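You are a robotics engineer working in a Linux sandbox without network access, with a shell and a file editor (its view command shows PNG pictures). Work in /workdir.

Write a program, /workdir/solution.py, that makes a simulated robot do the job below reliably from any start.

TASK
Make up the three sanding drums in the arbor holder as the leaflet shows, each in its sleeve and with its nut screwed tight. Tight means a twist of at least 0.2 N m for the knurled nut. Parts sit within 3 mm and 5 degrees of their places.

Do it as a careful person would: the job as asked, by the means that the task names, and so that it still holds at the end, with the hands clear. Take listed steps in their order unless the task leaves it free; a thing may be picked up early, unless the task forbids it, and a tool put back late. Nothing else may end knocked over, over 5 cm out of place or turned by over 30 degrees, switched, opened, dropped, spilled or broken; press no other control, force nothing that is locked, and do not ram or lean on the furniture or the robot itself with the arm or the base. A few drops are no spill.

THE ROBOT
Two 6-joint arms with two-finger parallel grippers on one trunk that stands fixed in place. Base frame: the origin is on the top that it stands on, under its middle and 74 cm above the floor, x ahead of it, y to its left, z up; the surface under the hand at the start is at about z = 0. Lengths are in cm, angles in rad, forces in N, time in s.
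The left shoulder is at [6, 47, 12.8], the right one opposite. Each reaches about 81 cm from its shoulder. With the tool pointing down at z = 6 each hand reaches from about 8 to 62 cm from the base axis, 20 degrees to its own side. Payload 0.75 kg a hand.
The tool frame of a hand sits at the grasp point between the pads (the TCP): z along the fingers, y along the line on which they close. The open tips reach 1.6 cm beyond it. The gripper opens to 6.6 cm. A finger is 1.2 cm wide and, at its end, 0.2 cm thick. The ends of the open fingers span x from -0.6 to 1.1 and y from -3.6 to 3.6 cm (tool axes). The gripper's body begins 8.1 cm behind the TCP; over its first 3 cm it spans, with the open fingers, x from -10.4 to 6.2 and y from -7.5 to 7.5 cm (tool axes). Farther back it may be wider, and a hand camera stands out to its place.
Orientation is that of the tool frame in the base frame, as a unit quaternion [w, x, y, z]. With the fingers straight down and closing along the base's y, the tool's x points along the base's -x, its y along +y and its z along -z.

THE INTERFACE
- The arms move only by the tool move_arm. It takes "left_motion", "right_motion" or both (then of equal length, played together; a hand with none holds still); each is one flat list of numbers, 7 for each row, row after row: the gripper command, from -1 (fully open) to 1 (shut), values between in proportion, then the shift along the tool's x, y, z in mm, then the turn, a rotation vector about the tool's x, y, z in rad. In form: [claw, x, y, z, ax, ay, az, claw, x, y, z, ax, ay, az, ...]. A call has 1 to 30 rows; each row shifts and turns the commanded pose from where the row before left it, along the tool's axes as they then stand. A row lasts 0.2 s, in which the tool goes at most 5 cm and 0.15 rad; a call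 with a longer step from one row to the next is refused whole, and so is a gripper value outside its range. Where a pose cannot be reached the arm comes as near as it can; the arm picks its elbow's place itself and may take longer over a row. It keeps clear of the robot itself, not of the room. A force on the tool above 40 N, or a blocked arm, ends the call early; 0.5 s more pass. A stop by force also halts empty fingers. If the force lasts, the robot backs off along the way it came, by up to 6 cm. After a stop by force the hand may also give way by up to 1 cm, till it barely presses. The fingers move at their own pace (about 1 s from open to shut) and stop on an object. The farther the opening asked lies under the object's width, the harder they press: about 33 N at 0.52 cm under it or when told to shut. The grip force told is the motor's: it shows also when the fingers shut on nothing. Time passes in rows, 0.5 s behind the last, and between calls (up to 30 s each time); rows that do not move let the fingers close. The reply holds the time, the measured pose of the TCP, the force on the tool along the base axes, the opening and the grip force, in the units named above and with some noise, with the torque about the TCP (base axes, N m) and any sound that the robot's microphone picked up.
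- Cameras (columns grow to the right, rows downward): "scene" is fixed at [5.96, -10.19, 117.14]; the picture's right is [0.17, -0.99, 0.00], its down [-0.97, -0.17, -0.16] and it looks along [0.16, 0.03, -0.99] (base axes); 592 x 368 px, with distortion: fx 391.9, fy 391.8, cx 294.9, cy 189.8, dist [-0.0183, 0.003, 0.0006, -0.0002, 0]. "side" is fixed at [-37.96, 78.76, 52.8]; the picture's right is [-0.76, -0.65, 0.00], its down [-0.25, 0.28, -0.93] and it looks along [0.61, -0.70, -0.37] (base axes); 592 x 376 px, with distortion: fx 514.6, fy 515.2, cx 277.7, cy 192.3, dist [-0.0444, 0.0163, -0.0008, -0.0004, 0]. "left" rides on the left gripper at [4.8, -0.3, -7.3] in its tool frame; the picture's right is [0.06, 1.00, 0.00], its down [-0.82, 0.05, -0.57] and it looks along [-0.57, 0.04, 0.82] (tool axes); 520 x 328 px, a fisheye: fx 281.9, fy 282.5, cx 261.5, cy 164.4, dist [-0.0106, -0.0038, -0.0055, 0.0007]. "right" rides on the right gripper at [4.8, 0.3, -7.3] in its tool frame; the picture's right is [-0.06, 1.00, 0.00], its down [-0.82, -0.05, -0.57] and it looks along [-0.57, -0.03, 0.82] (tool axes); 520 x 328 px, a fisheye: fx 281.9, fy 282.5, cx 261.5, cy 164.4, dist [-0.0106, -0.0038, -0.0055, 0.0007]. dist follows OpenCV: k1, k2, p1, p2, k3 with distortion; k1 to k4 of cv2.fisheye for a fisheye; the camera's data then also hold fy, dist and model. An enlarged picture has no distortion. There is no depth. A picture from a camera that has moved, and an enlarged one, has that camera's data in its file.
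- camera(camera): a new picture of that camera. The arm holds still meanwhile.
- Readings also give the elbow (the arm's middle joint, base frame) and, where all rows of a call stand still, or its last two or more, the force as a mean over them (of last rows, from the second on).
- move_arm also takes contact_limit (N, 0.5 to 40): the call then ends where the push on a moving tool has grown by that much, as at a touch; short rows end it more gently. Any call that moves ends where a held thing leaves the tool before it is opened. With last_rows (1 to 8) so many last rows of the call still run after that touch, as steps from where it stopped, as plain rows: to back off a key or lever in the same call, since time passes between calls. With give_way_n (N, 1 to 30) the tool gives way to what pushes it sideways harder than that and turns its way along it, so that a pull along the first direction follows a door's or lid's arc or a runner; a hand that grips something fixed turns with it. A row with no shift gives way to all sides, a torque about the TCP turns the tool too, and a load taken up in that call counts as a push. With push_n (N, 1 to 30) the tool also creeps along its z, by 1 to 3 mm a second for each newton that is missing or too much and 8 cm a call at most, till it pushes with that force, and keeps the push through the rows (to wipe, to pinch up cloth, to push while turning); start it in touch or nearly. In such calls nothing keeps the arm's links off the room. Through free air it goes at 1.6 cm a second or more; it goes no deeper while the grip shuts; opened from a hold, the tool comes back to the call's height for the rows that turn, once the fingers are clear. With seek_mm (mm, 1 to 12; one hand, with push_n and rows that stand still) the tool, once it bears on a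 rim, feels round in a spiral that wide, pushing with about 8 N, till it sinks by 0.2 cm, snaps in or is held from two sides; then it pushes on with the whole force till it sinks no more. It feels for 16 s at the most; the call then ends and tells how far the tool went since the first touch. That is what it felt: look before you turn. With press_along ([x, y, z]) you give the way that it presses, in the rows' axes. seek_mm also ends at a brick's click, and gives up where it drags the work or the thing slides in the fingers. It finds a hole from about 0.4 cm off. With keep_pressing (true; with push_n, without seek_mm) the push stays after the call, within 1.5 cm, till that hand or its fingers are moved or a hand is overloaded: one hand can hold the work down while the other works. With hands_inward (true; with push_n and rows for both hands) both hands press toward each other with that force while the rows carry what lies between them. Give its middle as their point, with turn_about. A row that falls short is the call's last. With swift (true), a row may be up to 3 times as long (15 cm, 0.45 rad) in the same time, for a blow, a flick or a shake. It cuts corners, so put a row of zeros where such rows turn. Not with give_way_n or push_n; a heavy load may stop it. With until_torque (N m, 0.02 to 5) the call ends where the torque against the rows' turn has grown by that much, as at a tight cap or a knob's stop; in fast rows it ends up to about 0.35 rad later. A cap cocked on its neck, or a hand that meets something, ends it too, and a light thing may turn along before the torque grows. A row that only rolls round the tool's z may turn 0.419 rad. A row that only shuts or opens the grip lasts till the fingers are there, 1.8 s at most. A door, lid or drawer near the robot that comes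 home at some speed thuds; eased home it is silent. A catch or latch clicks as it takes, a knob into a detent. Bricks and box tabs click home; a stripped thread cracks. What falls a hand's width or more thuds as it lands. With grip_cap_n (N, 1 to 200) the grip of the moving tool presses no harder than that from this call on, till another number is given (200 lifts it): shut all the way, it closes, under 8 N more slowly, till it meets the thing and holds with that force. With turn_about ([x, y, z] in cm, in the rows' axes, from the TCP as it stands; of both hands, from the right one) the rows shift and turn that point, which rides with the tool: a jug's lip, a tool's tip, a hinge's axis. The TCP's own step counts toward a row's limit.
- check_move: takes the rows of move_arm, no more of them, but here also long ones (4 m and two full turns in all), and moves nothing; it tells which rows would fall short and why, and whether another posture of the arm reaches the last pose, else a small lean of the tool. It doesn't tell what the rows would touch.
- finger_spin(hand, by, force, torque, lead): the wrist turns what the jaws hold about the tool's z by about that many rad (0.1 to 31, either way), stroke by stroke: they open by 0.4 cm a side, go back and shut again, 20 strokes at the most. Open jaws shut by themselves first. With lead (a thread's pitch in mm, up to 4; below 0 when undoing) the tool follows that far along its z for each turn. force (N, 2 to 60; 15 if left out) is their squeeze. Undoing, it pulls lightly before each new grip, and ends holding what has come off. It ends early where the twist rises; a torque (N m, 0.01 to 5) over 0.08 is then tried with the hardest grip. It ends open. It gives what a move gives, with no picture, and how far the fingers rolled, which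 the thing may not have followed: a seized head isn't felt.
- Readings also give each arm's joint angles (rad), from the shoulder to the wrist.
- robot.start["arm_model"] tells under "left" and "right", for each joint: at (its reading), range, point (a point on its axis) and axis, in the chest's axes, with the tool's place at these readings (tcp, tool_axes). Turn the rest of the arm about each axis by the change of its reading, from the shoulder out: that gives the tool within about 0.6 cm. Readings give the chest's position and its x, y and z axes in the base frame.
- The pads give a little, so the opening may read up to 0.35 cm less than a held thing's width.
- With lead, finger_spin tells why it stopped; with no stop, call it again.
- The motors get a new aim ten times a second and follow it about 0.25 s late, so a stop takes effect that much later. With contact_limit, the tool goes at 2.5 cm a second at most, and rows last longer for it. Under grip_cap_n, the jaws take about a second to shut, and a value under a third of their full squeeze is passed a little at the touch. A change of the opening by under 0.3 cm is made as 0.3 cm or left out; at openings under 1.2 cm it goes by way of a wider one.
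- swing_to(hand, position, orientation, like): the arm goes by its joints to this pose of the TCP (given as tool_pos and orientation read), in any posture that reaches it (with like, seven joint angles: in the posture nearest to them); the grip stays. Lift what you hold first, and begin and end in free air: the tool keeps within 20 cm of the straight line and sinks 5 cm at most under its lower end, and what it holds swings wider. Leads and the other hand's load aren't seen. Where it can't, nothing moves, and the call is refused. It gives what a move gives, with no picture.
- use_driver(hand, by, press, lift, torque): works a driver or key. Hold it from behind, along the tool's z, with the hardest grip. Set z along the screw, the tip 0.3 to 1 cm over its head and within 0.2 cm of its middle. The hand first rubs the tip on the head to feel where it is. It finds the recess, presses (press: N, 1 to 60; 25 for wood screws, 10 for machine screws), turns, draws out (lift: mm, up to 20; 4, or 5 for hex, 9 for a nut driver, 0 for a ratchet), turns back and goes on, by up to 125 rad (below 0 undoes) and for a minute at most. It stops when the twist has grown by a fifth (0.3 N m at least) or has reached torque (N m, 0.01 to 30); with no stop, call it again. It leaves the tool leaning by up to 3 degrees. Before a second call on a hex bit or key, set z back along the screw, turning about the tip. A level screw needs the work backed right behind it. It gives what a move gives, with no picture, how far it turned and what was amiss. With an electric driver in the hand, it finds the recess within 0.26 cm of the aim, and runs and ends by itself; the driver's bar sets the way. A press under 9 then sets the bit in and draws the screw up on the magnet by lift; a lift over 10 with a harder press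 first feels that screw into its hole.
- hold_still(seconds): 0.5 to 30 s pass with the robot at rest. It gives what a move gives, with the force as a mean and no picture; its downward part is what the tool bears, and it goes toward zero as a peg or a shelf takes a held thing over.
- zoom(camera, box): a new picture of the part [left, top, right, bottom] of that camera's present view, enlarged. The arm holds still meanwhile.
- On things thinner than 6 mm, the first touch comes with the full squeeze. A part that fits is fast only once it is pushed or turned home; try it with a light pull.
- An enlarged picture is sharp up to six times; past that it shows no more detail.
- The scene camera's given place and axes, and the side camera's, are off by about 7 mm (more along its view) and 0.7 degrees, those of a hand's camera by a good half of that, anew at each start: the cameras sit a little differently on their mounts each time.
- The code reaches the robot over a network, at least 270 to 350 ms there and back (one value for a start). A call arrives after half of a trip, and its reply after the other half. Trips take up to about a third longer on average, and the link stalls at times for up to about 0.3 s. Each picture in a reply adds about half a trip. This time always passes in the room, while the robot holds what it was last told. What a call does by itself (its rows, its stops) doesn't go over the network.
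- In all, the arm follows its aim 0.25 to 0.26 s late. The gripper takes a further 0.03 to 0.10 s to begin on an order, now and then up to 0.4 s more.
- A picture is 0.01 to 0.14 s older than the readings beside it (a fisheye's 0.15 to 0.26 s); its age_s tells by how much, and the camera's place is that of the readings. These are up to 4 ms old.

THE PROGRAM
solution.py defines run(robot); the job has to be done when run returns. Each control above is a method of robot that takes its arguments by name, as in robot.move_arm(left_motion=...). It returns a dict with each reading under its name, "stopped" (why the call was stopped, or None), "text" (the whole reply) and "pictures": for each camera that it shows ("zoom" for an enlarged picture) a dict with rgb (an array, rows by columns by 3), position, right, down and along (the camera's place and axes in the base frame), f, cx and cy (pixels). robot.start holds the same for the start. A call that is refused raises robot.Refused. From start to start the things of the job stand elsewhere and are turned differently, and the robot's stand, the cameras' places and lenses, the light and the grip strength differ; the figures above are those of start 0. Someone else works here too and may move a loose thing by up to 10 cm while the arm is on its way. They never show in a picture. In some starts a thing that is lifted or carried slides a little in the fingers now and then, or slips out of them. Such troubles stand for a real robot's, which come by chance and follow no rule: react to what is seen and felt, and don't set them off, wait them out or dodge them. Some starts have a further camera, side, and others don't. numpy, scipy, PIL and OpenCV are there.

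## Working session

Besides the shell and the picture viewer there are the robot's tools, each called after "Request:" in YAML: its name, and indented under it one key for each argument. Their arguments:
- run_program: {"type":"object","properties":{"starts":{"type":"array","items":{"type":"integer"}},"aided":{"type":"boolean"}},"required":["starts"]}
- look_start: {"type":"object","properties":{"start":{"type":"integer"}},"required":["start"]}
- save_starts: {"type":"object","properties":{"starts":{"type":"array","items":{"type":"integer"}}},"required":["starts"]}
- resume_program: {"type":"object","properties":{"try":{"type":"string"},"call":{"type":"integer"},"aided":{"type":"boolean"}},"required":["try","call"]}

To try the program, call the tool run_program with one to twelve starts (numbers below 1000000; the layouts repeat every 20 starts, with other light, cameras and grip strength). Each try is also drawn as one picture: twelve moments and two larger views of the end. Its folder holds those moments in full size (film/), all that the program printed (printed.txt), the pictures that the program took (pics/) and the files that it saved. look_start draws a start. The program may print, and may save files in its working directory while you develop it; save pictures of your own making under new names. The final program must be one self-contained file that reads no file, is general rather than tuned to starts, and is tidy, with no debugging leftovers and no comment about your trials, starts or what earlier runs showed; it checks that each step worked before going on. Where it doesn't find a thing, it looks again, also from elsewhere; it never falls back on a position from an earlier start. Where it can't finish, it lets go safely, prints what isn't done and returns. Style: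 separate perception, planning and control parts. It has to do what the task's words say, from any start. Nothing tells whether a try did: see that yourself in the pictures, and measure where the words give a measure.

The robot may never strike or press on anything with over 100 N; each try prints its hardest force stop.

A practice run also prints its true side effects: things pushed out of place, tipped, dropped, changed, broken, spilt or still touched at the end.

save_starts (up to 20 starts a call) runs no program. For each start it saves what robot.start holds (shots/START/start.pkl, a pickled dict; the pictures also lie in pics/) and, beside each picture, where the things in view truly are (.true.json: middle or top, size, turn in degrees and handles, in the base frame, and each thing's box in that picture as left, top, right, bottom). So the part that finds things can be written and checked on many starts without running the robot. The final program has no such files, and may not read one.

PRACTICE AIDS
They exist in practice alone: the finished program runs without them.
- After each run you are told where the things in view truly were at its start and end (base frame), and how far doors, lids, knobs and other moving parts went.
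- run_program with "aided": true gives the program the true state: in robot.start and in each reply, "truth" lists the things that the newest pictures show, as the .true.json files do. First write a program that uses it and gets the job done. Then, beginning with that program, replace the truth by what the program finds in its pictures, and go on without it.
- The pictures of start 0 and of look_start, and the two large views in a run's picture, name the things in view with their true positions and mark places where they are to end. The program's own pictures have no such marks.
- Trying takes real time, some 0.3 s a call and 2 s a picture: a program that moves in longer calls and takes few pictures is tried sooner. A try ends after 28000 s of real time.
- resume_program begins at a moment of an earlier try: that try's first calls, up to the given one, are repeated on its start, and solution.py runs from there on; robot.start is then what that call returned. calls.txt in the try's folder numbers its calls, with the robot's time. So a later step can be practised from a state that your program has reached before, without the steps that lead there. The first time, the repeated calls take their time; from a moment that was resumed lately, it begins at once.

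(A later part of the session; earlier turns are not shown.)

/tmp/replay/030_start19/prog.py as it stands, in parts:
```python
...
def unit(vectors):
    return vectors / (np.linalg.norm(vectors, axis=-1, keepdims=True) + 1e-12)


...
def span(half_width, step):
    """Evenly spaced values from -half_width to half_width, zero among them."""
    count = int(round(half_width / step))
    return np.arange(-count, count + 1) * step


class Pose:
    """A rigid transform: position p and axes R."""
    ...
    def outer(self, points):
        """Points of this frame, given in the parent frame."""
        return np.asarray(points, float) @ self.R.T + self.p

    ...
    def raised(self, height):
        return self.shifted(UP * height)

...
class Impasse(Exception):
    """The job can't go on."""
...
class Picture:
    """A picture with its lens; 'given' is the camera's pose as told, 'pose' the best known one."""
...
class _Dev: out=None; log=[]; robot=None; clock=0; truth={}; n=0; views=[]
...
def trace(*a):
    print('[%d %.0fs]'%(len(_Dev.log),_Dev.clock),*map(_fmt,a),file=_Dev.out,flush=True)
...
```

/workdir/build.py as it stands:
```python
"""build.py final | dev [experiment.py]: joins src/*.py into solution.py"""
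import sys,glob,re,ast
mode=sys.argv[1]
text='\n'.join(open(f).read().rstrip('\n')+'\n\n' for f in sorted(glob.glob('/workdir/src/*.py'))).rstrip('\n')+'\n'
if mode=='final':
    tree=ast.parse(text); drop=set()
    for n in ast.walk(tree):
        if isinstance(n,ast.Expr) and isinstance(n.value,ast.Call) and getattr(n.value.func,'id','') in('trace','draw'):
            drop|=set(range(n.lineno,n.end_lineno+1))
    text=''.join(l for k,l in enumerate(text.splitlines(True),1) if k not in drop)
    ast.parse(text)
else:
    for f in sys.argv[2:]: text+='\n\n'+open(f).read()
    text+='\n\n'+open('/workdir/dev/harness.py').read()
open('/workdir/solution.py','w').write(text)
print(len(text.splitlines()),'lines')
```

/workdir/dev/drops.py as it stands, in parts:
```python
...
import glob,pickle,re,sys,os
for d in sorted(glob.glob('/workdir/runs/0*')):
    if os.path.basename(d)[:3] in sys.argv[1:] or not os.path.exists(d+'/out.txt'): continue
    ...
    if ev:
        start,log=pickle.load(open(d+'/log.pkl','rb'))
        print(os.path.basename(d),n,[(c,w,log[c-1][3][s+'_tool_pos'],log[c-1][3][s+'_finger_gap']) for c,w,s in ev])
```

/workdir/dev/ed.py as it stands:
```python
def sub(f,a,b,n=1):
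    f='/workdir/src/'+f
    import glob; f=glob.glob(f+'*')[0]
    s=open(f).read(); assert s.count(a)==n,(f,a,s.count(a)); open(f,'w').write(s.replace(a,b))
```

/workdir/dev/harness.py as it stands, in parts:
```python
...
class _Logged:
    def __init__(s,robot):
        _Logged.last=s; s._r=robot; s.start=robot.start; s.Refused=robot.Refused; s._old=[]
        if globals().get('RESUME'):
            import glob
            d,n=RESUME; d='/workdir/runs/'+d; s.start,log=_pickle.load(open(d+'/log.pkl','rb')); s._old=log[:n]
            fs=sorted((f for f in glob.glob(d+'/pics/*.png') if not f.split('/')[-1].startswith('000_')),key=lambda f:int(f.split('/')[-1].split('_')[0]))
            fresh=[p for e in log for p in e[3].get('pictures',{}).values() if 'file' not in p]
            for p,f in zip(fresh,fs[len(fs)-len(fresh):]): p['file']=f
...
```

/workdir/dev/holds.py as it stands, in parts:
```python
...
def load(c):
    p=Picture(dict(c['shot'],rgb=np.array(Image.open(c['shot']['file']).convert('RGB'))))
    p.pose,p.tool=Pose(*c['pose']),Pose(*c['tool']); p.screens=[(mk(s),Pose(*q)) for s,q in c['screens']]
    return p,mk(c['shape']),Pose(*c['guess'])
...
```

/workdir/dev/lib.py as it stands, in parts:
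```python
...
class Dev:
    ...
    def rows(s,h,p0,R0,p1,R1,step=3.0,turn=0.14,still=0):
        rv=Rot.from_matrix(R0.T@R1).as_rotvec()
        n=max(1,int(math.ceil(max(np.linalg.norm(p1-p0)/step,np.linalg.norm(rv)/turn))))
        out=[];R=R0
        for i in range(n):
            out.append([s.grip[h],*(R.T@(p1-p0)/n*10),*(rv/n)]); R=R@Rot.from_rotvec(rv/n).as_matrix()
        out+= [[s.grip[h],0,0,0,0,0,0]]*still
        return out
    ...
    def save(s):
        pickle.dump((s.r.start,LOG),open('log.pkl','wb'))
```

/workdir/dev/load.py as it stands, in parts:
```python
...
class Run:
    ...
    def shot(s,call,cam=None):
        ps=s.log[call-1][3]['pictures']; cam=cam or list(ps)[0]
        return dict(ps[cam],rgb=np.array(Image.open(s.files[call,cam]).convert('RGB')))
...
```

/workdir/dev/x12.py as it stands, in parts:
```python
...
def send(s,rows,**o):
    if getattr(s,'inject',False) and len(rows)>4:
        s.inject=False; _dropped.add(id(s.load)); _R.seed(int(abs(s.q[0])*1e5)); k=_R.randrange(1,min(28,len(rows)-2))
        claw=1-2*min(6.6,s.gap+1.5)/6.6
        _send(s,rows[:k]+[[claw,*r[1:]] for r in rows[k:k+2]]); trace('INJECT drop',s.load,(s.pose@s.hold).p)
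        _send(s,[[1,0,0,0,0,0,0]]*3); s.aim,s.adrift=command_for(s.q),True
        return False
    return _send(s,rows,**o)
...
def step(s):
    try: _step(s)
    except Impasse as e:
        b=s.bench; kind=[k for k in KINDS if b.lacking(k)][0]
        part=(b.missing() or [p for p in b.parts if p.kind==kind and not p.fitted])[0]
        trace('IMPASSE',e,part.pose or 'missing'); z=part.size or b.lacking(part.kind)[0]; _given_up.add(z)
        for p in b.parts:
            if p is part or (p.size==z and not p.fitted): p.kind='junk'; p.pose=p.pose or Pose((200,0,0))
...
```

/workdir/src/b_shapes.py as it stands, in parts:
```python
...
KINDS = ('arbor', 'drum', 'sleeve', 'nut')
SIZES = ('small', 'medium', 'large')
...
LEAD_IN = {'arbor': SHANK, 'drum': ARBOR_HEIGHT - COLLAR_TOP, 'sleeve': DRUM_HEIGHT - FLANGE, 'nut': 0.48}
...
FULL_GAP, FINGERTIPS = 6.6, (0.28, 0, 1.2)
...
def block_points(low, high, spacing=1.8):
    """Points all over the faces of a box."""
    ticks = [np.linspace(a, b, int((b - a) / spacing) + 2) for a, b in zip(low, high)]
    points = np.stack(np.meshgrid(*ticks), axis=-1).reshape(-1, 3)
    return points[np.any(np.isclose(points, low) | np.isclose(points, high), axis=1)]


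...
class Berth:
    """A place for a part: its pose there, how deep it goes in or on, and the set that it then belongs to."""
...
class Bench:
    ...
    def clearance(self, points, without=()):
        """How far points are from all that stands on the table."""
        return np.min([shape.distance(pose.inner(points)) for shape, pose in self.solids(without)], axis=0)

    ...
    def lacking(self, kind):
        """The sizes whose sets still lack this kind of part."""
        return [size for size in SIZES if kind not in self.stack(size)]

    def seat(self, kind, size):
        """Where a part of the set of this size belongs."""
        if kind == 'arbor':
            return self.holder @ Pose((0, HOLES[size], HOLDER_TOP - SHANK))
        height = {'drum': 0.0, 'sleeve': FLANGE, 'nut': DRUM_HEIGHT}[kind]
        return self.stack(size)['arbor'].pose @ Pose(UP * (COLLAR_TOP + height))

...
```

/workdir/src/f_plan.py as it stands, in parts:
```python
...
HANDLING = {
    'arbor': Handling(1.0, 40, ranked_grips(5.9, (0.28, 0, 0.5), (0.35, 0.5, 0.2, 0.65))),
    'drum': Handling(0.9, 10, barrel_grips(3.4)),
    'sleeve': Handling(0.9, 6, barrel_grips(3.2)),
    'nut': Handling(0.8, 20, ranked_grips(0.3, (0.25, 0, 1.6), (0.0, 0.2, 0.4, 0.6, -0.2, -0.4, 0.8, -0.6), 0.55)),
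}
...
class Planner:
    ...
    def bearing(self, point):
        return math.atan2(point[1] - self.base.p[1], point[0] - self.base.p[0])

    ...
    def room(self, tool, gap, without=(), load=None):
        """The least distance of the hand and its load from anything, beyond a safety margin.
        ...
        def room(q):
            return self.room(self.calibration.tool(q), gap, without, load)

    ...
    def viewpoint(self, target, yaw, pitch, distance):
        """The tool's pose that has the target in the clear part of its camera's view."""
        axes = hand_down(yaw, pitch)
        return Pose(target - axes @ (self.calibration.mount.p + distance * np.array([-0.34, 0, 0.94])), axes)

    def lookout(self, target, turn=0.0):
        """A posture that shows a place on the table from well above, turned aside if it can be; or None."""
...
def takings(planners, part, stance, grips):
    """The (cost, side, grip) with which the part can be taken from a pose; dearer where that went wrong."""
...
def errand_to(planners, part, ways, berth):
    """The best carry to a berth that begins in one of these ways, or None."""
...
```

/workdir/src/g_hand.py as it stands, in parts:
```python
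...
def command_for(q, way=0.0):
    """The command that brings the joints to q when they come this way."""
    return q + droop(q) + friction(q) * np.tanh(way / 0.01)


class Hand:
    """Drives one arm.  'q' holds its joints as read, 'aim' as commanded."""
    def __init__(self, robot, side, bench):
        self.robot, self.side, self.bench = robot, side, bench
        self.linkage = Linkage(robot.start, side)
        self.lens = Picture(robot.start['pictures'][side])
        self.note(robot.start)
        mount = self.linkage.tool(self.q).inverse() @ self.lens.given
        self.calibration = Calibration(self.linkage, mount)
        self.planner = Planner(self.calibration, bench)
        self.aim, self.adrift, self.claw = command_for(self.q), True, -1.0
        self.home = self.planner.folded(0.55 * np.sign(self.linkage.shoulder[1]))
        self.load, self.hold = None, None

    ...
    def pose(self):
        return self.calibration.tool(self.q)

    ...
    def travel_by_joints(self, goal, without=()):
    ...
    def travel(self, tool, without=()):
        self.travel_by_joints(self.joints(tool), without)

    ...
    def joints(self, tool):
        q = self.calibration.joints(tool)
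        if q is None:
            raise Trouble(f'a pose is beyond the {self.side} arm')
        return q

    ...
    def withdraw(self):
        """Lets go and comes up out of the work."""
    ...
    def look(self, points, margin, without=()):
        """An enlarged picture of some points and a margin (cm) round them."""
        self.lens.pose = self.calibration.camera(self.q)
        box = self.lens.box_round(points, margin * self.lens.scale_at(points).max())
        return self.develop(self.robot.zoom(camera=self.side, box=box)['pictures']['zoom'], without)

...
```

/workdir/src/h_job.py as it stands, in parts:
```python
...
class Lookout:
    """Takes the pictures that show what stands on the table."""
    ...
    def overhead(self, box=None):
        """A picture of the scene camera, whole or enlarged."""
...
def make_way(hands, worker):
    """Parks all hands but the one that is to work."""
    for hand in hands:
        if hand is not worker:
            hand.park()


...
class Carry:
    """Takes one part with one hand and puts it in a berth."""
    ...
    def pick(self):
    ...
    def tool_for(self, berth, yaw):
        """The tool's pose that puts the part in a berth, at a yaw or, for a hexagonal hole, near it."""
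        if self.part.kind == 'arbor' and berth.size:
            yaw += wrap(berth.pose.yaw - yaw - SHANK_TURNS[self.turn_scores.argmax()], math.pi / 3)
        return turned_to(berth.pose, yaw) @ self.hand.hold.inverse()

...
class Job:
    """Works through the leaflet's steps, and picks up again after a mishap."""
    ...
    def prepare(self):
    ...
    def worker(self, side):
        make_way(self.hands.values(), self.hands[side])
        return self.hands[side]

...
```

```bash
cd /workdir && cat > dev/t30.py <<'EOF'
import pickle,sys,glob,numpy as np,cv2
from PIL import Image
d='/workdir/runs/'+sys.argv[1]; start,log=pickle.load(open(d+'/log.pkl','rb'))
fs=sorted((f for f in glob.glob(d+'/pics/*.png') if not f.split('/')[-1].startswith('000_')),key=lambda f:int(f.split('/')[-1].split('_')[0]))
fresh=[(k,p) for k,e in enumerate(log) for p in e[3].get('pictures',{}).values() if 'file' not in p]
F={k:f for (k,p),f in zip(fresh,fs[len(fs)-len(fresh):])}
Z=[k for k,e in enumerate(log) if e[0]=='zoom' and e[2]['camera']=='scene'][2:]
sets=[[Z[0]]]
for k in Z[1:]:
    if k==sets[-1][-1]+1: sets[-1].append(k)
    else: sets.append([k])
print([(s[0],len(s)) for s in sets])
a,b=sets[0],sets[int(sys.argv[2])]; rows=[]
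for i,j in zip(a,b):
    A,B=(np.array(Image.open(F[k]).convert('RGB')).astype(np.float32) for k in (i,j))
    D=np.log(cv2.GaussianBlur(B,(0,0),1.5)+25)-np.log(cv2.GaussianBlur(A,(0,0),1.5)+25)
    m=np.median(D.reshape(-1,3),0); D=np.abs(D-m).max(-1)
    if (D>0.15).sum()>300 and len(rows)<3:
        print(i,A.shape,m,np.median(D)); rows.append(np.hstack([B,np.repeat(np.clip(D*700,0,255)[...,None],3,2)]))
im=np.vstack([r[:,:min(q.shape[1] for q in rows)] for r in rows]); s=1100/im.shape[1]
Image.fromarray(cv2.resize(im,None,fx=s,fy=s,interpolation=cv2.INTER_AREA).astype(np.uint8)).save('/tmp/d.png')
EOF
python3 dev/t30.py 031_start3 -2
```

```text
[(8, 12), (85, 12), (123, 12), (163, 12), (205, 12), (282, 12), (356, 12), (402, 12), (458, 12), (502, 12), (582, 12), (639, 12), (756, 12), (794, 12), (863, 12), (899, 12), (946, 12), (1029, 12), (1062, 12)]
8 (373, 592, 3) [-0.00366497 -0.00370812 -0.00337219] 0.014027238
9 (373, 592, 3) [-0.00601077 -0.00617409 -0.00584173] 0.01973629
10 (373, 592, 3) [0.00112939 0.00114131 0.00124264] 0.016878366
```

View /tmp/d.png

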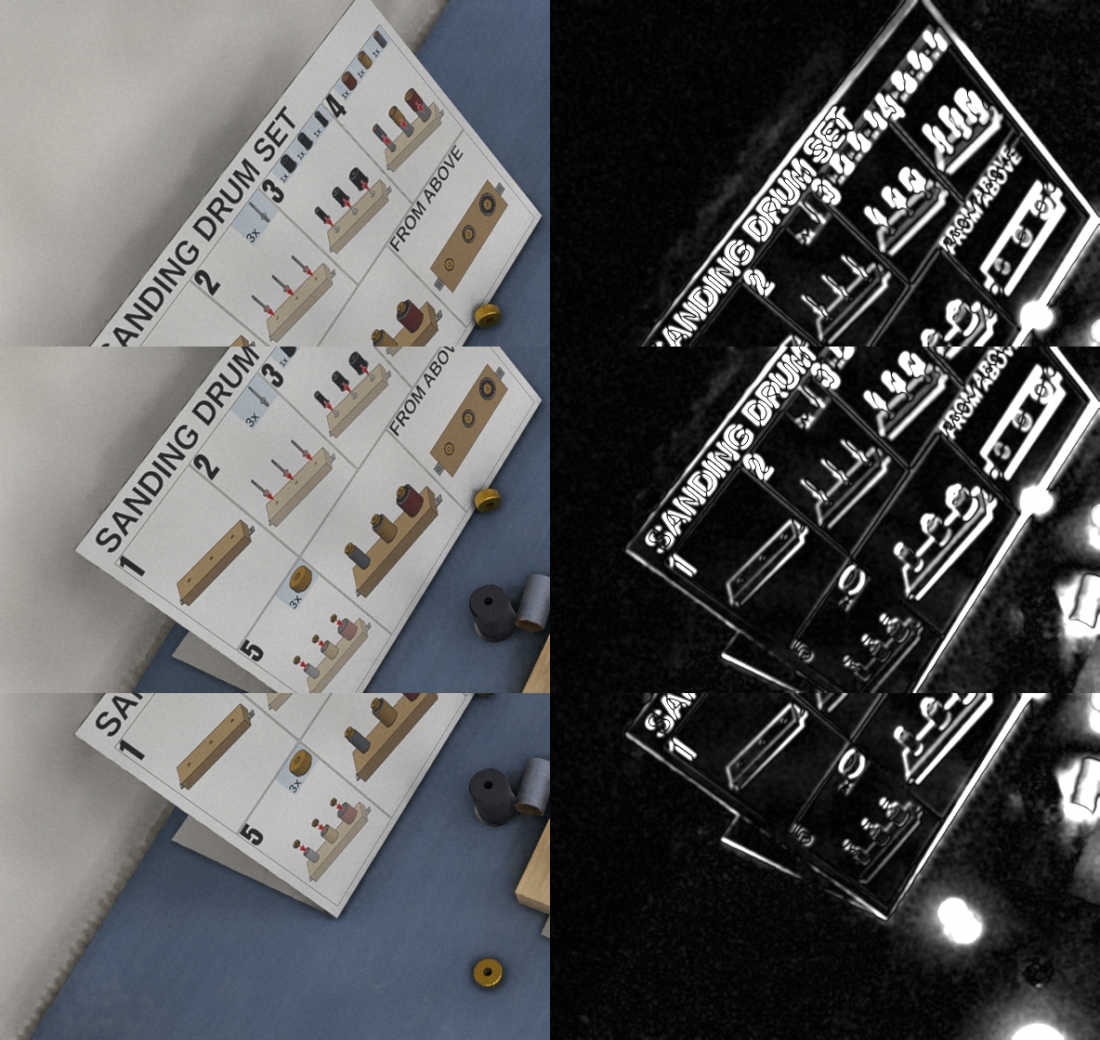

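```bash
cd /workdir && PYTHONPATH=dev python3 - <<'EOF'
from ed import sub
sub('f_','''    def calibration_views(self):
''','''    def lookouts(self, target, count):
        """Postures that show a place from well above: the steepest first, then from sides far apart."""
        views, chosen = [], []
        for offset, pitch, distance in itertools.product(span(1.4, 0.35), (-0.3, 0.0, 0.3), (22, 26)):
            tool = self.viewpoint(target, self.bearing(target) + offset, pitch, distance)
            q, eye = self.joints(tool), tool.outer(self.calibration.mount.p)
            if q is not None and self.room(tool, FULL_GAP) > 2.5:
                hidden = self.bench.clearance(np.linspace(target, eye, 30)[3:]).min() < 0.5
                views.append((unit(eye - target), 0.05 * abs(offset) + 0.5 * hidden, q))

        def merit(view):
            sight, flaw, _ = view
            return min((np.linalg.norm(sight - other[0]) for other in chosen), default=sight[2]) - flaw

        while views and len(chosen) < count:
            chosen.append(max(views, key=merit))
        return [q for _, _, q in chosen]

    def calibration_views(self):
''')
EOF
cat > dev/x13.py <<'EOF'
# data collection: injected drops, overhead tiles and hand views of each
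import random as _rnd
_R=_rnd.Random(5); _send=Hand.send; _tiles=[]
def send(s,rows,**o):
    if getattr(s,'inject',0) and s.load and len(rows)>2:
        s.inject-=1
        if not s.inject:
            k=_R.randrange(1,min(28,len(rows)-1)); claw=1-2*min(6.6,s.gap+1.5)/6.6
            _send(s,rows[:k]+[[claw,*r[1:]] for r in rows[k:k+2]]); trace('INJECT drop',s.load,(s.pose@s.hold).p); s.fell=(s.pose@s.hold).p
            _send(s,[[1,0,0,0,0,0,0]]*3); s.aim,s.adrift=command_for(s.q),True
            return False
    return _send(s,rows,**o)
_zoom=Lookout.overhead
def shot_of(): return dict(_last[0])
_last=[None]; _pi=Picture.__init__
def pi(s,shot): _pi(s,shot); s.shot=shot
Picture.__init__=pi
_tl=Lookout.tiles
def tiles(s): t=list(_tl(s)); _tiles.append(t); return t
Lookout.tiles=tiles
def tp(P): return None if P is None else (P.p.copy(),P.R.copy())
def pack(p): return dict(shot={k:(np.asarray(v,np.uint8) if k=='rgb' else v) for k,v in p.shot.items()},pose=tp(p.pose),tool=tp(getattr(p,'tool',None)))
def truth(job): job.lookout.overhead(); return list(_Dev.truth)
def work(job):
    b=job.bench; job.prepare(); _R.seed(int(abs(job.hands['left'].q[1])*1e6)); v=_R.choice((0,0,1,2)); trace('VARIANT',v)
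    _pickle.dump([pack(p) for p in _tiles[0]],open('ref.pkl','wb'))
    while any(b.lacking(k) for k in KINDS[:v]):
        try: job.step()
        except Trouble as t: trace('TROUBLE',t); job.withdraw()
    Hand.send=send; n=0
    for kind,count in zip(KINDS,((3,1,1,2),(0,3,2,2),(0,0,3,3))[v]):
        loose=[p for p in b.parts if p.kind==kind and not p.fitted and p.pose]; _R.shuffle(loose)
        for part in loose[:count]:
            size=part.size or _R.choice(SIZES)
            berth=Berth(b.seat('arbor',size).raised({'arbor':0,'drum':2.7,'sleeve':2.9,'nut':8.7}[kind]),LEAD_IN[kind],size)
            e=errand_to(job.planners,part,takings(job.planners,part,part.pose,HANDLING[kind].grips),berth)
            if e is None: continue
            make_way(job.hands.values(),None); before=truth(job); hand=job.worker(e.side); hand.fell=None
            hand.inject=_R.choice((1,2,2,2)); c=Carry(hand,part,e.grip)
            try: c.pick(); hand.travel(c.tool_for(berth,e.yaw).raised(berth.depth+2))
            except Trouble as t: trace('TROUBLE',t)
            hand.inject=0; job.withdraw(); part.pose=None
            if hand.fell is None: part.pose=Pose((200,0,0)); continue
            make_way(job.hands.values(),None); hand.robot.hold_still(seconds=3); after=truth(job)
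            moved=[(min([np.linalg.norm(np.subtract(t['centre'],u['centre'])) for u in before if u['name']==t['name']]+[99]),k) for k,t in enumerate(after) if kind in t['name'] and part.size in t['name']]
            t=after[max(moved)[1]] if moved and max(moved)[0]>0.05 else None
            trace('LANDED',part,t and (t['centre'],t['tilt']))
            case=dict(part=b.parts.index(part),truth=t,fell=hand.fell,tiles=[pack(p) for p in job.lookout.tiles()],views=[],
                      parts=[(p.size,p.fitted,tp(p.pose)) for p in b.parts],furniture=[tp(p) for p in b.furniture.values()],mast=tp(b.mast),
                      calibration={s:h.calibration.values for s,h in job.hands.items()})
            part.pose=Pose((200,0,0))
            if t:
                target=np.array([*(t['centre'][:2]+np.array([_R.gauss(0,.4),_R.gauss(0,.4)])),2.0]); case['target']=target
                for h in sorted(job.hands.values(),key=lambda h:np.linalg.norm(h.linkage.shoulder-target)):
                    qs=h.planner.lookouts(target,3)
                    if qs:
                        try:
                            for q in qs:
                                job.worker(h.side).travel_by_joints(q); p=h.look(target+block_points((-6,-6,-2),(6,6,4),8),1.0); case['views'].append(dict(pack(p),gap=h.gap,side=h.side))
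                        except Trouble as t2: trace('TROUBLE',t2); job.withdraw()
                        break
                part.pose=Pose(np.array(t['centre'])-part.shape.middle*(t['tilt']<30 or t['tilt']>150)) if kind!='arbor' else Pose(np.array(t['centre'])-(0,0,4.6 if t['tilt']<60 else 7))
            n+=1; _pickle.dump(case,open('case%d.pkl'%n,'wb'))
    raise Impasse('data collected')
Job.work=work
Job.undone=lambda s:['test']
EOF
python3 build.py dev dev/x13.py; df -h /workdir | tail -1
```

```text
2408 lines
/dev/vda        252G  6.8G   75G   9% /
```

Request:
run_program:
  starts: [0,1,2,3,4,5,6,7,8,9,10,11]
  aided: true

```text
start 0: the program ran to its end; ended at 886 s after 533 calls; force stops 0; side effects: none; picture: runs/032_start0/film.png
truly, at the start (base frame, cm): arbor middle [10.5, 12.0, 5.0], turned -90.0 degrees; small rubber drum middle [25.3, 27.2, 2.7], turned 121.0 degrees; small sanding sleeve middle [31.2, -18.9, 2.5], turned 125.0 degrees; arbor middle [10.5, 6.5, 5.0], turned -73.0 degrees; medium rubber drum middle [31.8, 15.5, 2.7], turned -100.0 degrees; medium sanding sleeve middle [25.6, -42.7, 2.5], turned -9.0 degrees; arbor middle [10.5, 1.0, 5.0], turned -56.0 degrees; large rubber drum middle [32.5, 2.4, 2.7], turned 78.0 degrees; large sanding sleeve middle [0.7, -31.4, 2.5], turned 122.0 degrees; knurled nut middle [3.7, 14.9, 0.7], turned -139.0 degrees; knurled nut middle [36.1, -12.2, 0.7], turned 58.0 degrees; knurled nut middle [19.0, -26.4, 0.7], turned 21.0 degrees
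truly, at the end (base frame, cm): arbor middle [22.6, -15.5, 5.4], turned -90.0 degrees; small rubber drum middle [22.6, 3.5, 6.2], turned 99.0 degrees; small sanding sleeve middle [35.7, -18.0, 1.5], turned 102.0 degrees; arbor middle [22.6, 3.5, 5.4], turned -30.0 degrees; medium rubber drum middle [22.6, -6.0, 6.2], turned -121.0 degrees; medium sanding sleeve middle [27.0, -33.1, 2.1], turned 6.0 degrees; arbor middle [22.6, -6.0, 5.4], turned 30.0 degrees; large rubber drum middle [22.6, -15.4, 6.2], turned 63.0 degrees; large sanding sleeve middle [-4.5, -27.4, 2.7], turned 89.0 degrees; knurled nut middle [3.8, 15.0, 0.7], turned -136.0 degrees; knurled nut middle [28.1, -6.4, 1.3], turned 90.0 degrees; knurled nut middle [26.0, -21.3, 0.7], turned 100.0 degrees; locker door middle [17.0, -96.2, 3.7], turned -93.0 degrees
Stopped: data collected.
Not done: test

start 1: the program ran to its end; ended at 781 s after 485 calls; force stops 0; side effects: none; picture: runs/032_start1/film.png
truly, at the start (base frame, cm): arbor middle [25.5, 17.0, 5.0], turned -90.0 degrees; small rubber drum middle [54.9, 28.6, 2.7], turned -80.0 degrees; small sanding sleeve middle [11.8, -21.3, 2.5], turned 37.0 degrees; arbor middle [25.5, 11.5, 5.0], turned -73.0 degrees; medium rubber drum middle [40.4, 26.4, 2.7], turned 144.0 degrees; medium sanding sleeve middle [51.0, -4.6, 2.5], turned -12.0 degrees; arbor middle [25.5, 6.0, 5.0], turned -56.0 degrees; large rubber drum middle [11.5, 10.8, 2.7], turned 90.0 degrees; large sanding sleeve middle [24.3, -7.1, 2.5], turned -40.0 degrees; knurled nut middle [34.1, 25.0, 0.7], turned 107.0 degrees; knurled nut middle [32.0, -18.9, 0.7], turned -166.0 degrees; knurled nut middle [25.9, -24.4, 0.7], turned 162.0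 degrees; leaflet middle [65.9, -0.8, 13.3], turned -91.0 degrees
truly, at the end (base frame, cm): 
Stopped: data collected.
Not done: test

start 2: the program ran to its end; ended at 521 s after 309 calls; force stops 0; side effects: none; picture: runs/032_start2/film.png
truly, at the start (base frame, cm): arbor middle [15.5, 12.0, 5.0], turned -90.0 degrees; small rubber drum middle [33.3, 13.5, 2.7], turned -2.0 degrees; small sanding sleeve middle [24.6, -29.0, 2.5], turned -120.0 degrees; arbor middle [15.5, 6.5, 5.0], turned -73.0 degrees; medium rubber drum middle [9.7, -7.7, 2.7], turned 91.0 degrees; medium sanding sleeve middle [2.4, -24.4, 2.5], turned -137.0 degrees; arbor middle [15.5, 1.0, 5.0], turned -56.0 degrees; large rubber drum middle [29.0, 20.5, 2.7], turned -39.0 degrees; large sanding sleeve middle [37.7, -17.5, 2.5], turned -156.0 degrees; knurled nut middle [40.8, -3.8, 0.7], turned -115.0 degrees; knurled nut middle [33.0, -24.8, 0.7], turned -144.0 degrees; knurled nut middle [19.4, -7.6, 0.7], turned 42.0 degrees; leaflet middle [54.5, -10.5, 13.3], turned -90.0 degrees
truly, at the end (base frame, cm): arbor middle [15.5, 12.0, 5.0], turned -77.0 degrees; small rubber drum middle [33.3, 13.5, 2.7], turned -2.0 degrees; small sanding sleeve middle [24.6, -29.0, 2.5], turned -120.0 degrees; arbor middle [3.9, -7.8, 0.9], turned -12.0 degrees; medium rubber drum middle [17.1, -3.7, 2.0], turned 123.0 degrees; medium sanding sleeve middle [18.6, -7.8, 2.5], turned -167.0 degrees; arbor middle [15.4, 1.0, 5.0], turned -63.0 degrees; large rubber drum middle [29.0, 20.5, 2.7], turned -39.0 degrees; large sanding sleeve middle [37.7, -17.5, 2.5], turned -156.0 degrees; knurled nut middle [28.9, -14.3, 3.9], turned 166.0 degrees; knurled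 nut middle [33.0, -24.8, 0.7], turned -144.0 degrees; knurled nut middle [19.2, -7.6, 0.7], turned 42.0 degrees; locker door middle [22.0, -96.2, 3.7], turned -93.0 degrees
Stopped: data collected.
Not done: test

start 3: the program ran to its end; ended at 564 s after 325 calls; force stops 0; side effects: none; picture: runs/032_start3/film.png
truly, at the start (base frame, cm): arbor middle [10.5, 12.0, 5.0], turned -90.0 degrees; small rubber drum middle [34.8, 13.9, 2.7], turned -172.0 degrees; small sanding sleeve middle [30.7, -11.4, 2.5], turned -8.0 degrees; arbor middle [10.5, 6.5, 5.0], turned -73.0 degrees; medium rubber drum middle [32.8, -0.4, 2.7], turned 108.0 degrees; medium sanding sleeve middle [7.8, -20.2, 2.5], turned -4.0 degrees; arbor middle [10.5, 1.0, 5.0], turned -56.0 degrees; large rubber drum middle [22.1, 22.8, 2.7], turned -167.0 degrees; large sanding sleeve middle [22.1, -28.5, 2.5], turned -10.0 degrees; knurled nut middle [26.0, 15.5, 0.7], turned -146.0 degrees; knurled nut middle [9.1, -8.7, 0.7], turned 54.0 degrees; knurled nut middle [33.5, -22.9, 0.7], turned 95.0 degrees; leaflet middle [49.7, -5.7, 13.3], turned -95.0 degrees
truly, at the end (base frame, cm): arbor middle [21.4, -5.4, 7.8], turned -83.0 degrees; small rubber drum middle [34.9, 13.7, 2.7], turned -173.0 degrees; small sanding sleeve middle [29.6, -8.5, 2.5], turned -7.0 degrees; arbor middle [10.5, 6.5, 5.0], turned -73.0 degrees; medium rubber drum middle [32.8, -0.4, 2.7], turned 108.0 degrees; medium sanding sleeve middle [7.8, -20.2, 2.5], turned -4.0 degrees; arbor middle [27.5, -5.2, 3.0], turned -106.0 degrees; large rubber drum middle [22.1, 22.8, 2.7], turned -167.0 degrees; large sanding sleeve middle [22.1, -28.5, 2.5], turned -10.0 degrees;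 knurled nut middle [23.5, 5.1, 3.9], turned -155.0 degrees; knurled nut middle [9.2, -8.7, 0.7], turned 50.0 degrees; knurled nut middle [33.5, -22.9, 0.7], turned 95.0 degrees; locker door middle [17.0, -96.2, 3.7], turned -93.0 degrees
Stopped: data collected.
Not done: test

start 4: the program ran to its end; ended at 722 s after 468 calls; force stops 0; side effects: none; picture: runs/032_start4/film.png
truly, at the start (base frame, cm): arbor middle [25.5, 22.0, 5.0], turned -90.0 degrees; small rubber drum middle [23.8, 36.7, 2.7], turned -50.0 degrees; small sanding sleeve middle [48.9, -4.1, 2.5], turned -2.0 degrees; arbor middle [25.5, 16.5, 5.0], turned -73.0 degrees; medium rubber drum middle [46.7, 4.2, 2.7], turned -170.0 degrees; medium sanding sleeve middle [44.2, -25.9, 2.5], turned -111.0 degrees; arbor middle [25.5, 11.0, 5.0], turned -56.0 degrees; large rubber drum middle [38.7, 33.3, 2.7], turned 20.0 degrees; large sanding sleeve middle [35.6, -27.7, 2.5], turned 173.0 degrees; knurled nut middle [29.2, -27.7, 0.7], turned -163.0 degrees; knurled nut middle [23.1, 3.3, 0.7], turned 97.0 degrees; knurled nut middle [18.7, -13.0, 0.7], turned -55.0 degrees; leaflet middle [64.1, 3.0, 13.3], turned -92.0 degrees
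truly, at the end (base frame, cm): arbor middle [37.6, 13.5, 5.4], turned -91.0 degrees; small rubber drum middle [36.6, 24.8, 1.3], turned -46.0 degrees; small sanding sleeve middle [48.4, -4.9, 2.5], turned -1.0 degrees; arbor middle [37.6, 4.0, 5.4], turned -90.0 degrees; medium rubber drum middle [51.2, -0.4, 2.0], turned 125.0 degrees; medium sanding sleeve middle [44.2, -25.9, 2.5], turned -111.0 degrees; arbor middle [37.6, -5.5, 5.4], turned -90.0 degrees; large rubber drum middle [51.6, 6.4, 2.6], turned 120.0 degrees; large sanding sleeve middle [41.5, -19.0, 2.5], turned -148.0 degrees; knurled nut middle [29.2, -27.7, 0.7], turned -163.0 degrees; knurled nut middle [33.9, 0.5, 3.9], turned -38.0 degrees; knurled nut middle [18.7, -13.0, 0.7], turned -55.0 degrees; locker door middle [32.0, -86.2, 3.7], turned -93.0 degrees; locker door middle [13.0, -86.2, 3.7], turned -88.0 degrees
Stopped: data collected.
Not done: test

start 5: the program ran to its end; ended at 674 s after 401 calls; force stops 0; side effects: none; picture: runs/032_start5/film.png
truly, at the start (base frame, cm): arbor middle [10.5, 22.0, 5.0], turned -90.0 degrees; small rubber drum middle [9.9, 30.8, 2.7], turned -27.0 degrees; small sanding sleeve middle [33.1, -4.3, 2.5], turned 14.0 degrees; arbor middle [10.5, 16.5, 5.0], turned -73.0 degrees; medium rubber drum middle [30.4, 25.0, 2.7], turned -165.0 degrees; medium sanding sleeve middle [7.2, -8.3, 2.5], turned -84.0 degrees; arbor middle [10.5, 11.0, 5.0], turned -56.0 degrees; large rubber drum middle [34.9, 12.6, 2.7], turned -67.0 degrees; large sanding sleeve middle [11.6, 0.8, 2.5], turned 143.0 degrees; knurled nut middle [16.4, 27.5, 0.7], turned -37.0 degrees; knurled nut middle [27.5, -14.5, 0.7], turned -32.0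 degrees; knurled nut middle [25.3, -23.8, 0.7], turned 42.0 degrees
truly, at the end (base frame, cm): arbor middle [25.2, 1.1, 4.1], turned -43.0 degrees; small rubber drum middle [9.9, 30.8, 2.7], turned -27.0 degrees; small sanding sleeve middle [33.1, -4.3, 2.5], turned 14.0 degrees; arbor middle [10.5, 16.4, 5.0], turned -72.0 degrees; medium rubber drum middle [30.4, 25.0, 2.7], turned -165.0 degrees; medium sanding sleeve middle [7.2, -8.3, 2.5], turned -84.0 degrees; arbor middle [14.6, 1.1, 0.9], turned 16.0 degrees; large rubber drum middle [38.8, -0.6, 2.6], turned 131.0 degrees; large sanding sleeve middle [19.5, -3.6, 5.7], turned 161.0 degrees; knurled nut middle [16.4, 27.5, 0.7], turned -37.0 degrees; knurled nut middle [32.6, -8.9, 0.7], turned -40.0 degrees; knurled nut middle [25.3, -23.7, 0.7], turned 41.0 degrees; locker door middle [17.0, -86.2, 3.7], turned -93.0 degrees; stile middle [33.0, -95.9, 0.9], turned 1.0 degrees
Stopped: data collected.
Not done: test

start 6: the program ran to its end; ended at 541 s after 323 calls; force stops 0; side effects: none; picture: runs/032_start6/film.png
truly, at the start (base frame, cm): arbor middle [15.5, 22.0, 5.0], turned -90.0 degrees; small rubber drum middle [33.8, 24.9, 2.7], turned -153.0 degrees; small sanding sleeve middle [6.1, 7.3, 2.5], turned -178.0 degrees; arbor middle [15.5, 16.5, 5.0], turned -73.0 degrees; medium rubber drum middle [33.0, 35.0, 2.7], turned -95.0 degrees; medium sanding sleeve middle [35.2, 0.4, 2.5], turned 33.0 degrees; arbor middle [15.5, 11.0, 5.0], turned -56.0 degrees; large rubber drum middle [23.6, 26.2, 2.7], turned 89.0 degrees; large sanding sleeve middle [12.6, -27.0, 2.5], turned 71.0 degrees; knurled nut middle [31.2, -18.9, 0.7], turned -60.0 degrees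; knurled nut middle [17.9, 1.4, 0.7], turned 103.0 degrees; knurled nut middle [27.0, -28.0, 0.7], turned 19.0 degrees; leaflet middle [51.8, 2.1, 13.3], turned -89.0 degrees
truly, at the end (base frame, cm): arbor middle [16.0, 21.5, 7.4], turned -94.0 degrees; small rubber drum middle [35.9, 18.7, 1.4], turned -100.0 degrees; small sanding sleeve middle [6.1, 7.3, 2.5], turned -178.0 degrees; arbor middle [18.3, 15.4, 2.7], turned -76.0 degrees; medium rubber drum middle [33.0, 35.0, 2.7], turned -95.0 degrees; medium sanding sleeve middle [35.2, 0.4, 2.5], turned 33.0 degrees; arbor middle [15.4, 11.1, 5.0], turned -53.0 degrees; large rubber drum middle [23.6, 26.2, 2.7], turned 89.0 degrees; large sanding sleeve middle [12.6, -27.0, 2.5], turned 71.0 degrees; knurled nut middle [31.2, -18.9, 0.7], turned -60.0 degrees; knurled nut middle [16.3, 3.1, 0.7], turned -27.0 degrees; knurled nut middle [27.0, -27.9, 0.7], turned 23.0 degrees; locker door middle [22.0, -86.2, 3.7], turned -93.0 degrees; locker door middle [3.0, -86.2, 3.7], turned -88.0 degrees; stile middle [38.0, -95.9, 0.9], turned 2.0 degrees
Stopped: data collected.
Not done: test

start 7: the program ran to its end; ended at 662 s after 422 calls; force stops 0; side effects: drum arbor2 does not stay where it was left; picture: runs/032_start7/film.png
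truly, at the start (base frame, cm): arbor middle [15.5, 12.0, 5.0], turned -90.0 degrees; small rubber drum middle [34.0, 12.8, 2.7], turned -78.0 degrees; small sanding sleeve middle [35.2, -31.4, 2.5], turned 167.0 degrees; arbor middle [15.5, 6.5, 5.0], turned -73.0 degrees; medium rubber drum middle [45.5, 25.1, 2.7], turned -43.0 degrees; medium sanding sleeve middle [26.3, -29.9, 2.5], turned 51.0 degrees; arbor middle [15.5, 1.0, 5.0], turned -56.0 degrees; large rubber drum middle [43.2, 13.0, 2.7], turned -76.0 degrees; large sanding sleeve middle [16.8, -32.7, 2.5], turned 176.0 degrees; knurled nut middle [15.2, -6.7, 0.7], turned -120.0 degrees; knurled nut middle [37.0, 1.9, 0.7], turned -3.0 degrees; knurled nut middle [22.7, -44.3, 0.7], turned 34.0 degrees; leaflet middle [53.4, -16.7, 13.3], turned -83.0 degrees
truly, at the end (base frame, cm): arbor middle [39.3, 0.7, 0.9], turned -46.0 degrees; small rubber drum middle [36.2, 15.5, 1.4], turned -34.0 degrees; small sanding sleeve middle [35.2, -31.4, 2.5], turned 167.0 degrees; arbor middle [32.5, -6.0, 3.0], turned -115.0 degrees; medium rubber drum middle [45.5, 25.1, 2.7], turned -43.0 degrees; medium sanding sleeve middle [26.3, -29.9, 2.5], turned 51.0 degrees; arbor middle [11.7, 0.7, 1.0], turned 97.0 degrees; large rubber drum middle [43.2, 13.0, 2.7], turned -76.0 degrees; large sanding sleeve middle [23.0, -24.2, 2.7], turned 159.0 degrees; knurled nut middle [15.2, -6.7, 0.7], turned -120.0 degrees; knurled nut middle [34.9, -2.8, 0.7], turned -136.0 degrees; knurled nut middle [26.7, -39.3, 0.7], turned 40.0 degrees; locker door middle [22.0, -96.2, 3.7], turned -93.0 degrees
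Stopped: data collected.
Not done: test

start 8: the program ran to its end; ended at 595 s after 359 calls; force stops 0; side effects: none; picture: runs/032_start8/film.png
truly, at the start (base frame, cm): arbor middle [25.5, 22.0, 5.0], turned -90.0 degrees; small rubber drum middle [44.8, 22.4, 2.7], turned -55.0 degrees; small sanding sleeve middle [25.9, -10.6, 2.5], turned 34.0 degrees; arbor middle [25.5, 16.5, 5.0], turned -73.0 degrees; medium rubber drum middle [30.5, 28.6, 2.7], turned 170.0 degrees; medium sanding sleeve middle [48.5, -22.3, 2.5], turned -151.0 degrees; arbor middle [25.5, 11.0, 5.0], turned -56.0 degrees; large rubber drum middle [25.0, 42.2, 2.7], turned -44.0 degrees; large sanding sleeve middle [46.7, -41.4, 2.5], turned 141.0 degrees; knurled nut middle [32.7, -23.4, 0.7], turned -88.0 degrees; knurled nut middle [47.7, 13.1, 0.7], turned 79.0 degrees; knurled nut middle [50.8, -30.6, 0.7], turned 11.0 degrees; leaflet middle [64.7, 2.6, 13.3], turned -93.0 degrees
truly, at the end (base frame, cm): arbor middle [37.6, -5.5, 5.4], turned -89.0 degrees; small rubber drum middle [48.2, 21.2, 1.4], turned -113.0 degrees; small sanding sleeve middle [25.9, -10.6, 2.5], turned 34.0 degrees; arbor middle [37.6, 13.5, 5.4], turned -90.0 degrees; medium rubber drum middle [30.6, 28.8, 2.7], turned 171.0 degrees; medium sanding sleeve middle [46.4, -16.6, 2.5], turned -151.0 degrees; arbor middle [37.6, 4.0, 5.4], turned -31.0 degrees; large rubber drum middle [39.5, 36.3, 2.6], turned -95.0 degrees; large sanding sleeve middle [38.0, -13.0, 2.7], turned -64.0 degrees; knurled nut middle [32.7, -23.4, 0.7], turned -88.0 degrees; knurled nut middle [47.8, 13.0, 0.7], turned 78.0 degrees; knurled nut middle [50.8, -30.6, 0.7], turned 11.0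 degrees; locker door middle [32.0, -86.2, 3.7], turned -93.0 degrees; locker door middle [13.0, -86.2, 3.7], turned -88.0 degrees
Stopped: data collected.
Not done: test

start 9: the program ran to its end; ended at 718 s after 454 calls; force stops 0; side effects: none; picture: runs/032_start9/film.png
truly, at the start (base frame, cm): arbor middle [20.5, 27.0, 5.0], turned -90.0 degrees; small rubber drum middle [42.5, 32.6, 2.7], turned 113.0 degrees; small sanding sleeve middle [27.3, -13.0, 2.5], turned 18.0 degrees; arbor middle [20.5, 21.5, 5.0], turned -73.0 degrees; medium rubber drum middle [25.6, 39.3, 2.7], turned 72.0 degrees; medium sanding sleeve middle [33.3, -31.7, 2.5], turned -51.0 degrees; arbor middle [20.5, 16.0, 5.0], turned -56.0 degrees; large rubber drum middle [44.4, 6.5, 2.7], turned 151.0 degrees; large sanding sleeve middle [36.1, -18.8, 2.5], turned 154.0 degrees; knurled nut middle [24.2, -22.3, 0.7], turned 41.0 degrees; knurled nut middle [16.0, -12.1, 0.7], turned -99.0 degrees; knurled nut middle [20.2, 9.8, 0.7], turned 16.0 degrees; leaflet middle [60.4, 7.2, 13.3], turned -87.0 degrees
truly, at the end (base frame, cm): arbor middle [32.6, 18.5, 5.4], turned -90.0 degrees; small rubber drum middle [32.6, 18.5, 6.2], turned 84.0 degrees; small sanding sleeve middle [44.9, 12.4, 1.5], turned -67.0 degrees; arbor middle [32.6, 9.0, 5.4], turned -30.0 degrees; medium rubber drum middle [32.6, 9.0, 6.2], turned 52.0 degrees; medium sanding sleeve middle [33.4, -31.9, 2.5], turned -51.0 degrees; arbor middle [32.6, -0.5, 5.4], turned -30.0 degrees; large rubber drum middle [32.6, -0.4, 6.2], turned 136.0 degrees; large sanding sleeve middle [42.4, -13.8, 2.7], turned 70.0 degrees; knurled nut middle [24.2, -22.3, 0.7], turned 41.0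 degrees; knurled nut middle [16.0, -12.1, 0.7], turned -99.0 degrees; knurled nut middle [20.4, 9.7, 0.7], turned 11.0 degrees; locker door middle [27.0, -81.2, 3.7], turned -93.0 degrees; locker door middle [8.0, -81.2, 3.7], turned -88.0 degrees; stile middle [43.0, -90.9, 0.9], turned 1.0 degrees
Stopped: data collected.
Not done: test

start 10: the program ran to its end; ended at 680 s after 391 calls; force stops 0; side effects: none; picture: runs/032_start10/film.png
truly, at the start (base frame, cm): arbor middle [15.5, 12.0, 5.0], turned -90.0 degrees; small rubber drum middle [40.9, 9.0, 2.7], turned 59.0 degrees; small sanding sleeve middle [0.2, -17.5, 2.5], turned 19.0 degrees; arbor middle [15.5, 6.5, 5.0], turned -73.0 degrees; medium rubber drum middle [33.1, 20.7, 2.7], turned 34.0 degrees; medium sanding sleeve middle [15.7, -36.3, 2.5], turned 43.0 degrees; arbor middle [15.5, 1.0, 5.0], turned -56.0 degrees; large rubber drum middle [38.1, -5.5, 2.7], turned -81.0 degrees; large sanding sleeve middle [29.0, -26.2, 2.5], turned -132.0 degrees; knurled nut middle [38.3, -13.8, 0.7], turned 104.0 degrees; knurled nut middle [44.0, -32.7, 0.7], turned 112.0 degrees; knurled nut middle [36.3, -38.2, 0.7], turned 57.0 degrees; leaflet middle [55.8, -6.1, 13.3], turned -90.0 degrees
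truly, at the end (base frame, cm): arbor middle [27.6, 3.5, 5.4], turned -90.0 degrees; small rubber drum middle [41.0, 17.1, 2.7], turned 59.0 degrees; small sanding sleeve middle [0.1, -17.5, 2.5], turned 19.0 degrees; arbor middle [27.6, -6.0, 5.4], turned -147.0 degrees; medium rubber drum middle [33.0, 20.7, 2.7], turned 34.0 degrees; medium sanding sleeve middle [15.8, -36.2, 2.5], turned 43.0 degrees; arbor middle [27.6, -15.5, 5.4], turned -90.0 degrees; large rubber drum middle [32.9, 15.3, 2.6], turned -51.0 degrees; large sanding sleeve middle [29.0, -26.2, 2.5], turned -132.0 degrees; knurled nut middle [38.5, -13.6, 0.7], turned 104.0 degrees; knurled nut middle [44.0, -32.7, 0.7], turned 112.0 degrees; knurled nut middle [36.7, -37.7, 0.7], turned 59.0 degrees; locker door middle [22.0, -96.2, 3.7], turned -93.0 degrees
Stopped: data collected.
Not done: test

start 11: the program ran to its end; ended at 548 s after 321 calls; force stops 0; side effects: none; picture: runs/032_start11/film.png
truly, at the start (base frame, cm): arbor middle [25.5, 17.0, 5.0], turned -90.0 degrees; small rubber drum middle [24.1, 28.0, 2.7], turned -58.0 degrees; small sanding sleeve middle [47.9, -9.5, 2.5], turned 2.0 degrees; arbor middle [25.5, 11.5, 5.0], turned -73.0 degrees; medium rubber drum middle [49.4, 6.1, 2.7], turned -117.0 degrees; medium sanding sleeve middle [25.1, -10.1, 2.5], turned 30.0 degrees; arbor middle [25.5, 6.0, 5.0], turned -56.0 degrees; large rubber drum middle [54.3, 25.3, 2.7], turned 91.0 degrees; large sanding sleeve middle [12.7, -15.7, 2.5], turned 64.0 degrees; knurled nut middle [19.6, -3.5, 0.7], turned 114.0 degrees; knurled nut middle [45.5, -0.6, 0.7], turned -147.0 degrees; knurled nut middle [33.8, -36.3, 0.7], turned -6.0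 degrees; leaflet middle [64.2, -3.5, 13.3], turned -89.0 degrees
truly, at the end (base frame, cm): arbor middle [35.1, 2.2, 7.8], turned -84.0 degrees; small rubber drum middle [24.1, 28.0, 2.7], turned -58.0 degrees; small sanding sleeve middle [47.9, -9.5, 2.5], turned 2.0 degrees; arbor middle [25.5, 11.5, 5.0], turned -73.0 degrees; medium rubber drum middle [49.4, 6.1, 2.7], turned -117.0 degrees; medium sanding sleeve middle [25.4, -13.4, 2.5], turned 31.0 degrees; arbor middle [23.6, -11.6, 0.8], turned -40.0 degrees; large rubber drum middle [54.6, 24.8, 2.7], turned 90.0 degrees; large sanding sleeve middle [12.7, -15.7, 2.5], turned 64.0 degrees; knurled nut middle [36.1, -2.6, 3.9], turned 145.0 degrees; knurled nut middle [45.5, -0.6, 0.7], turned -147.0 degrees; knurled nut middle [33.7, -36.2, 0.7], turned -5.0 degrees; locker door middle [32.0, -91.2, 3.7], turned -93.0 degrees; locker door middle [13.0, -91.2, 3.7], turned -88.0 degrees
Stopped: data collected.
Not done: test
```

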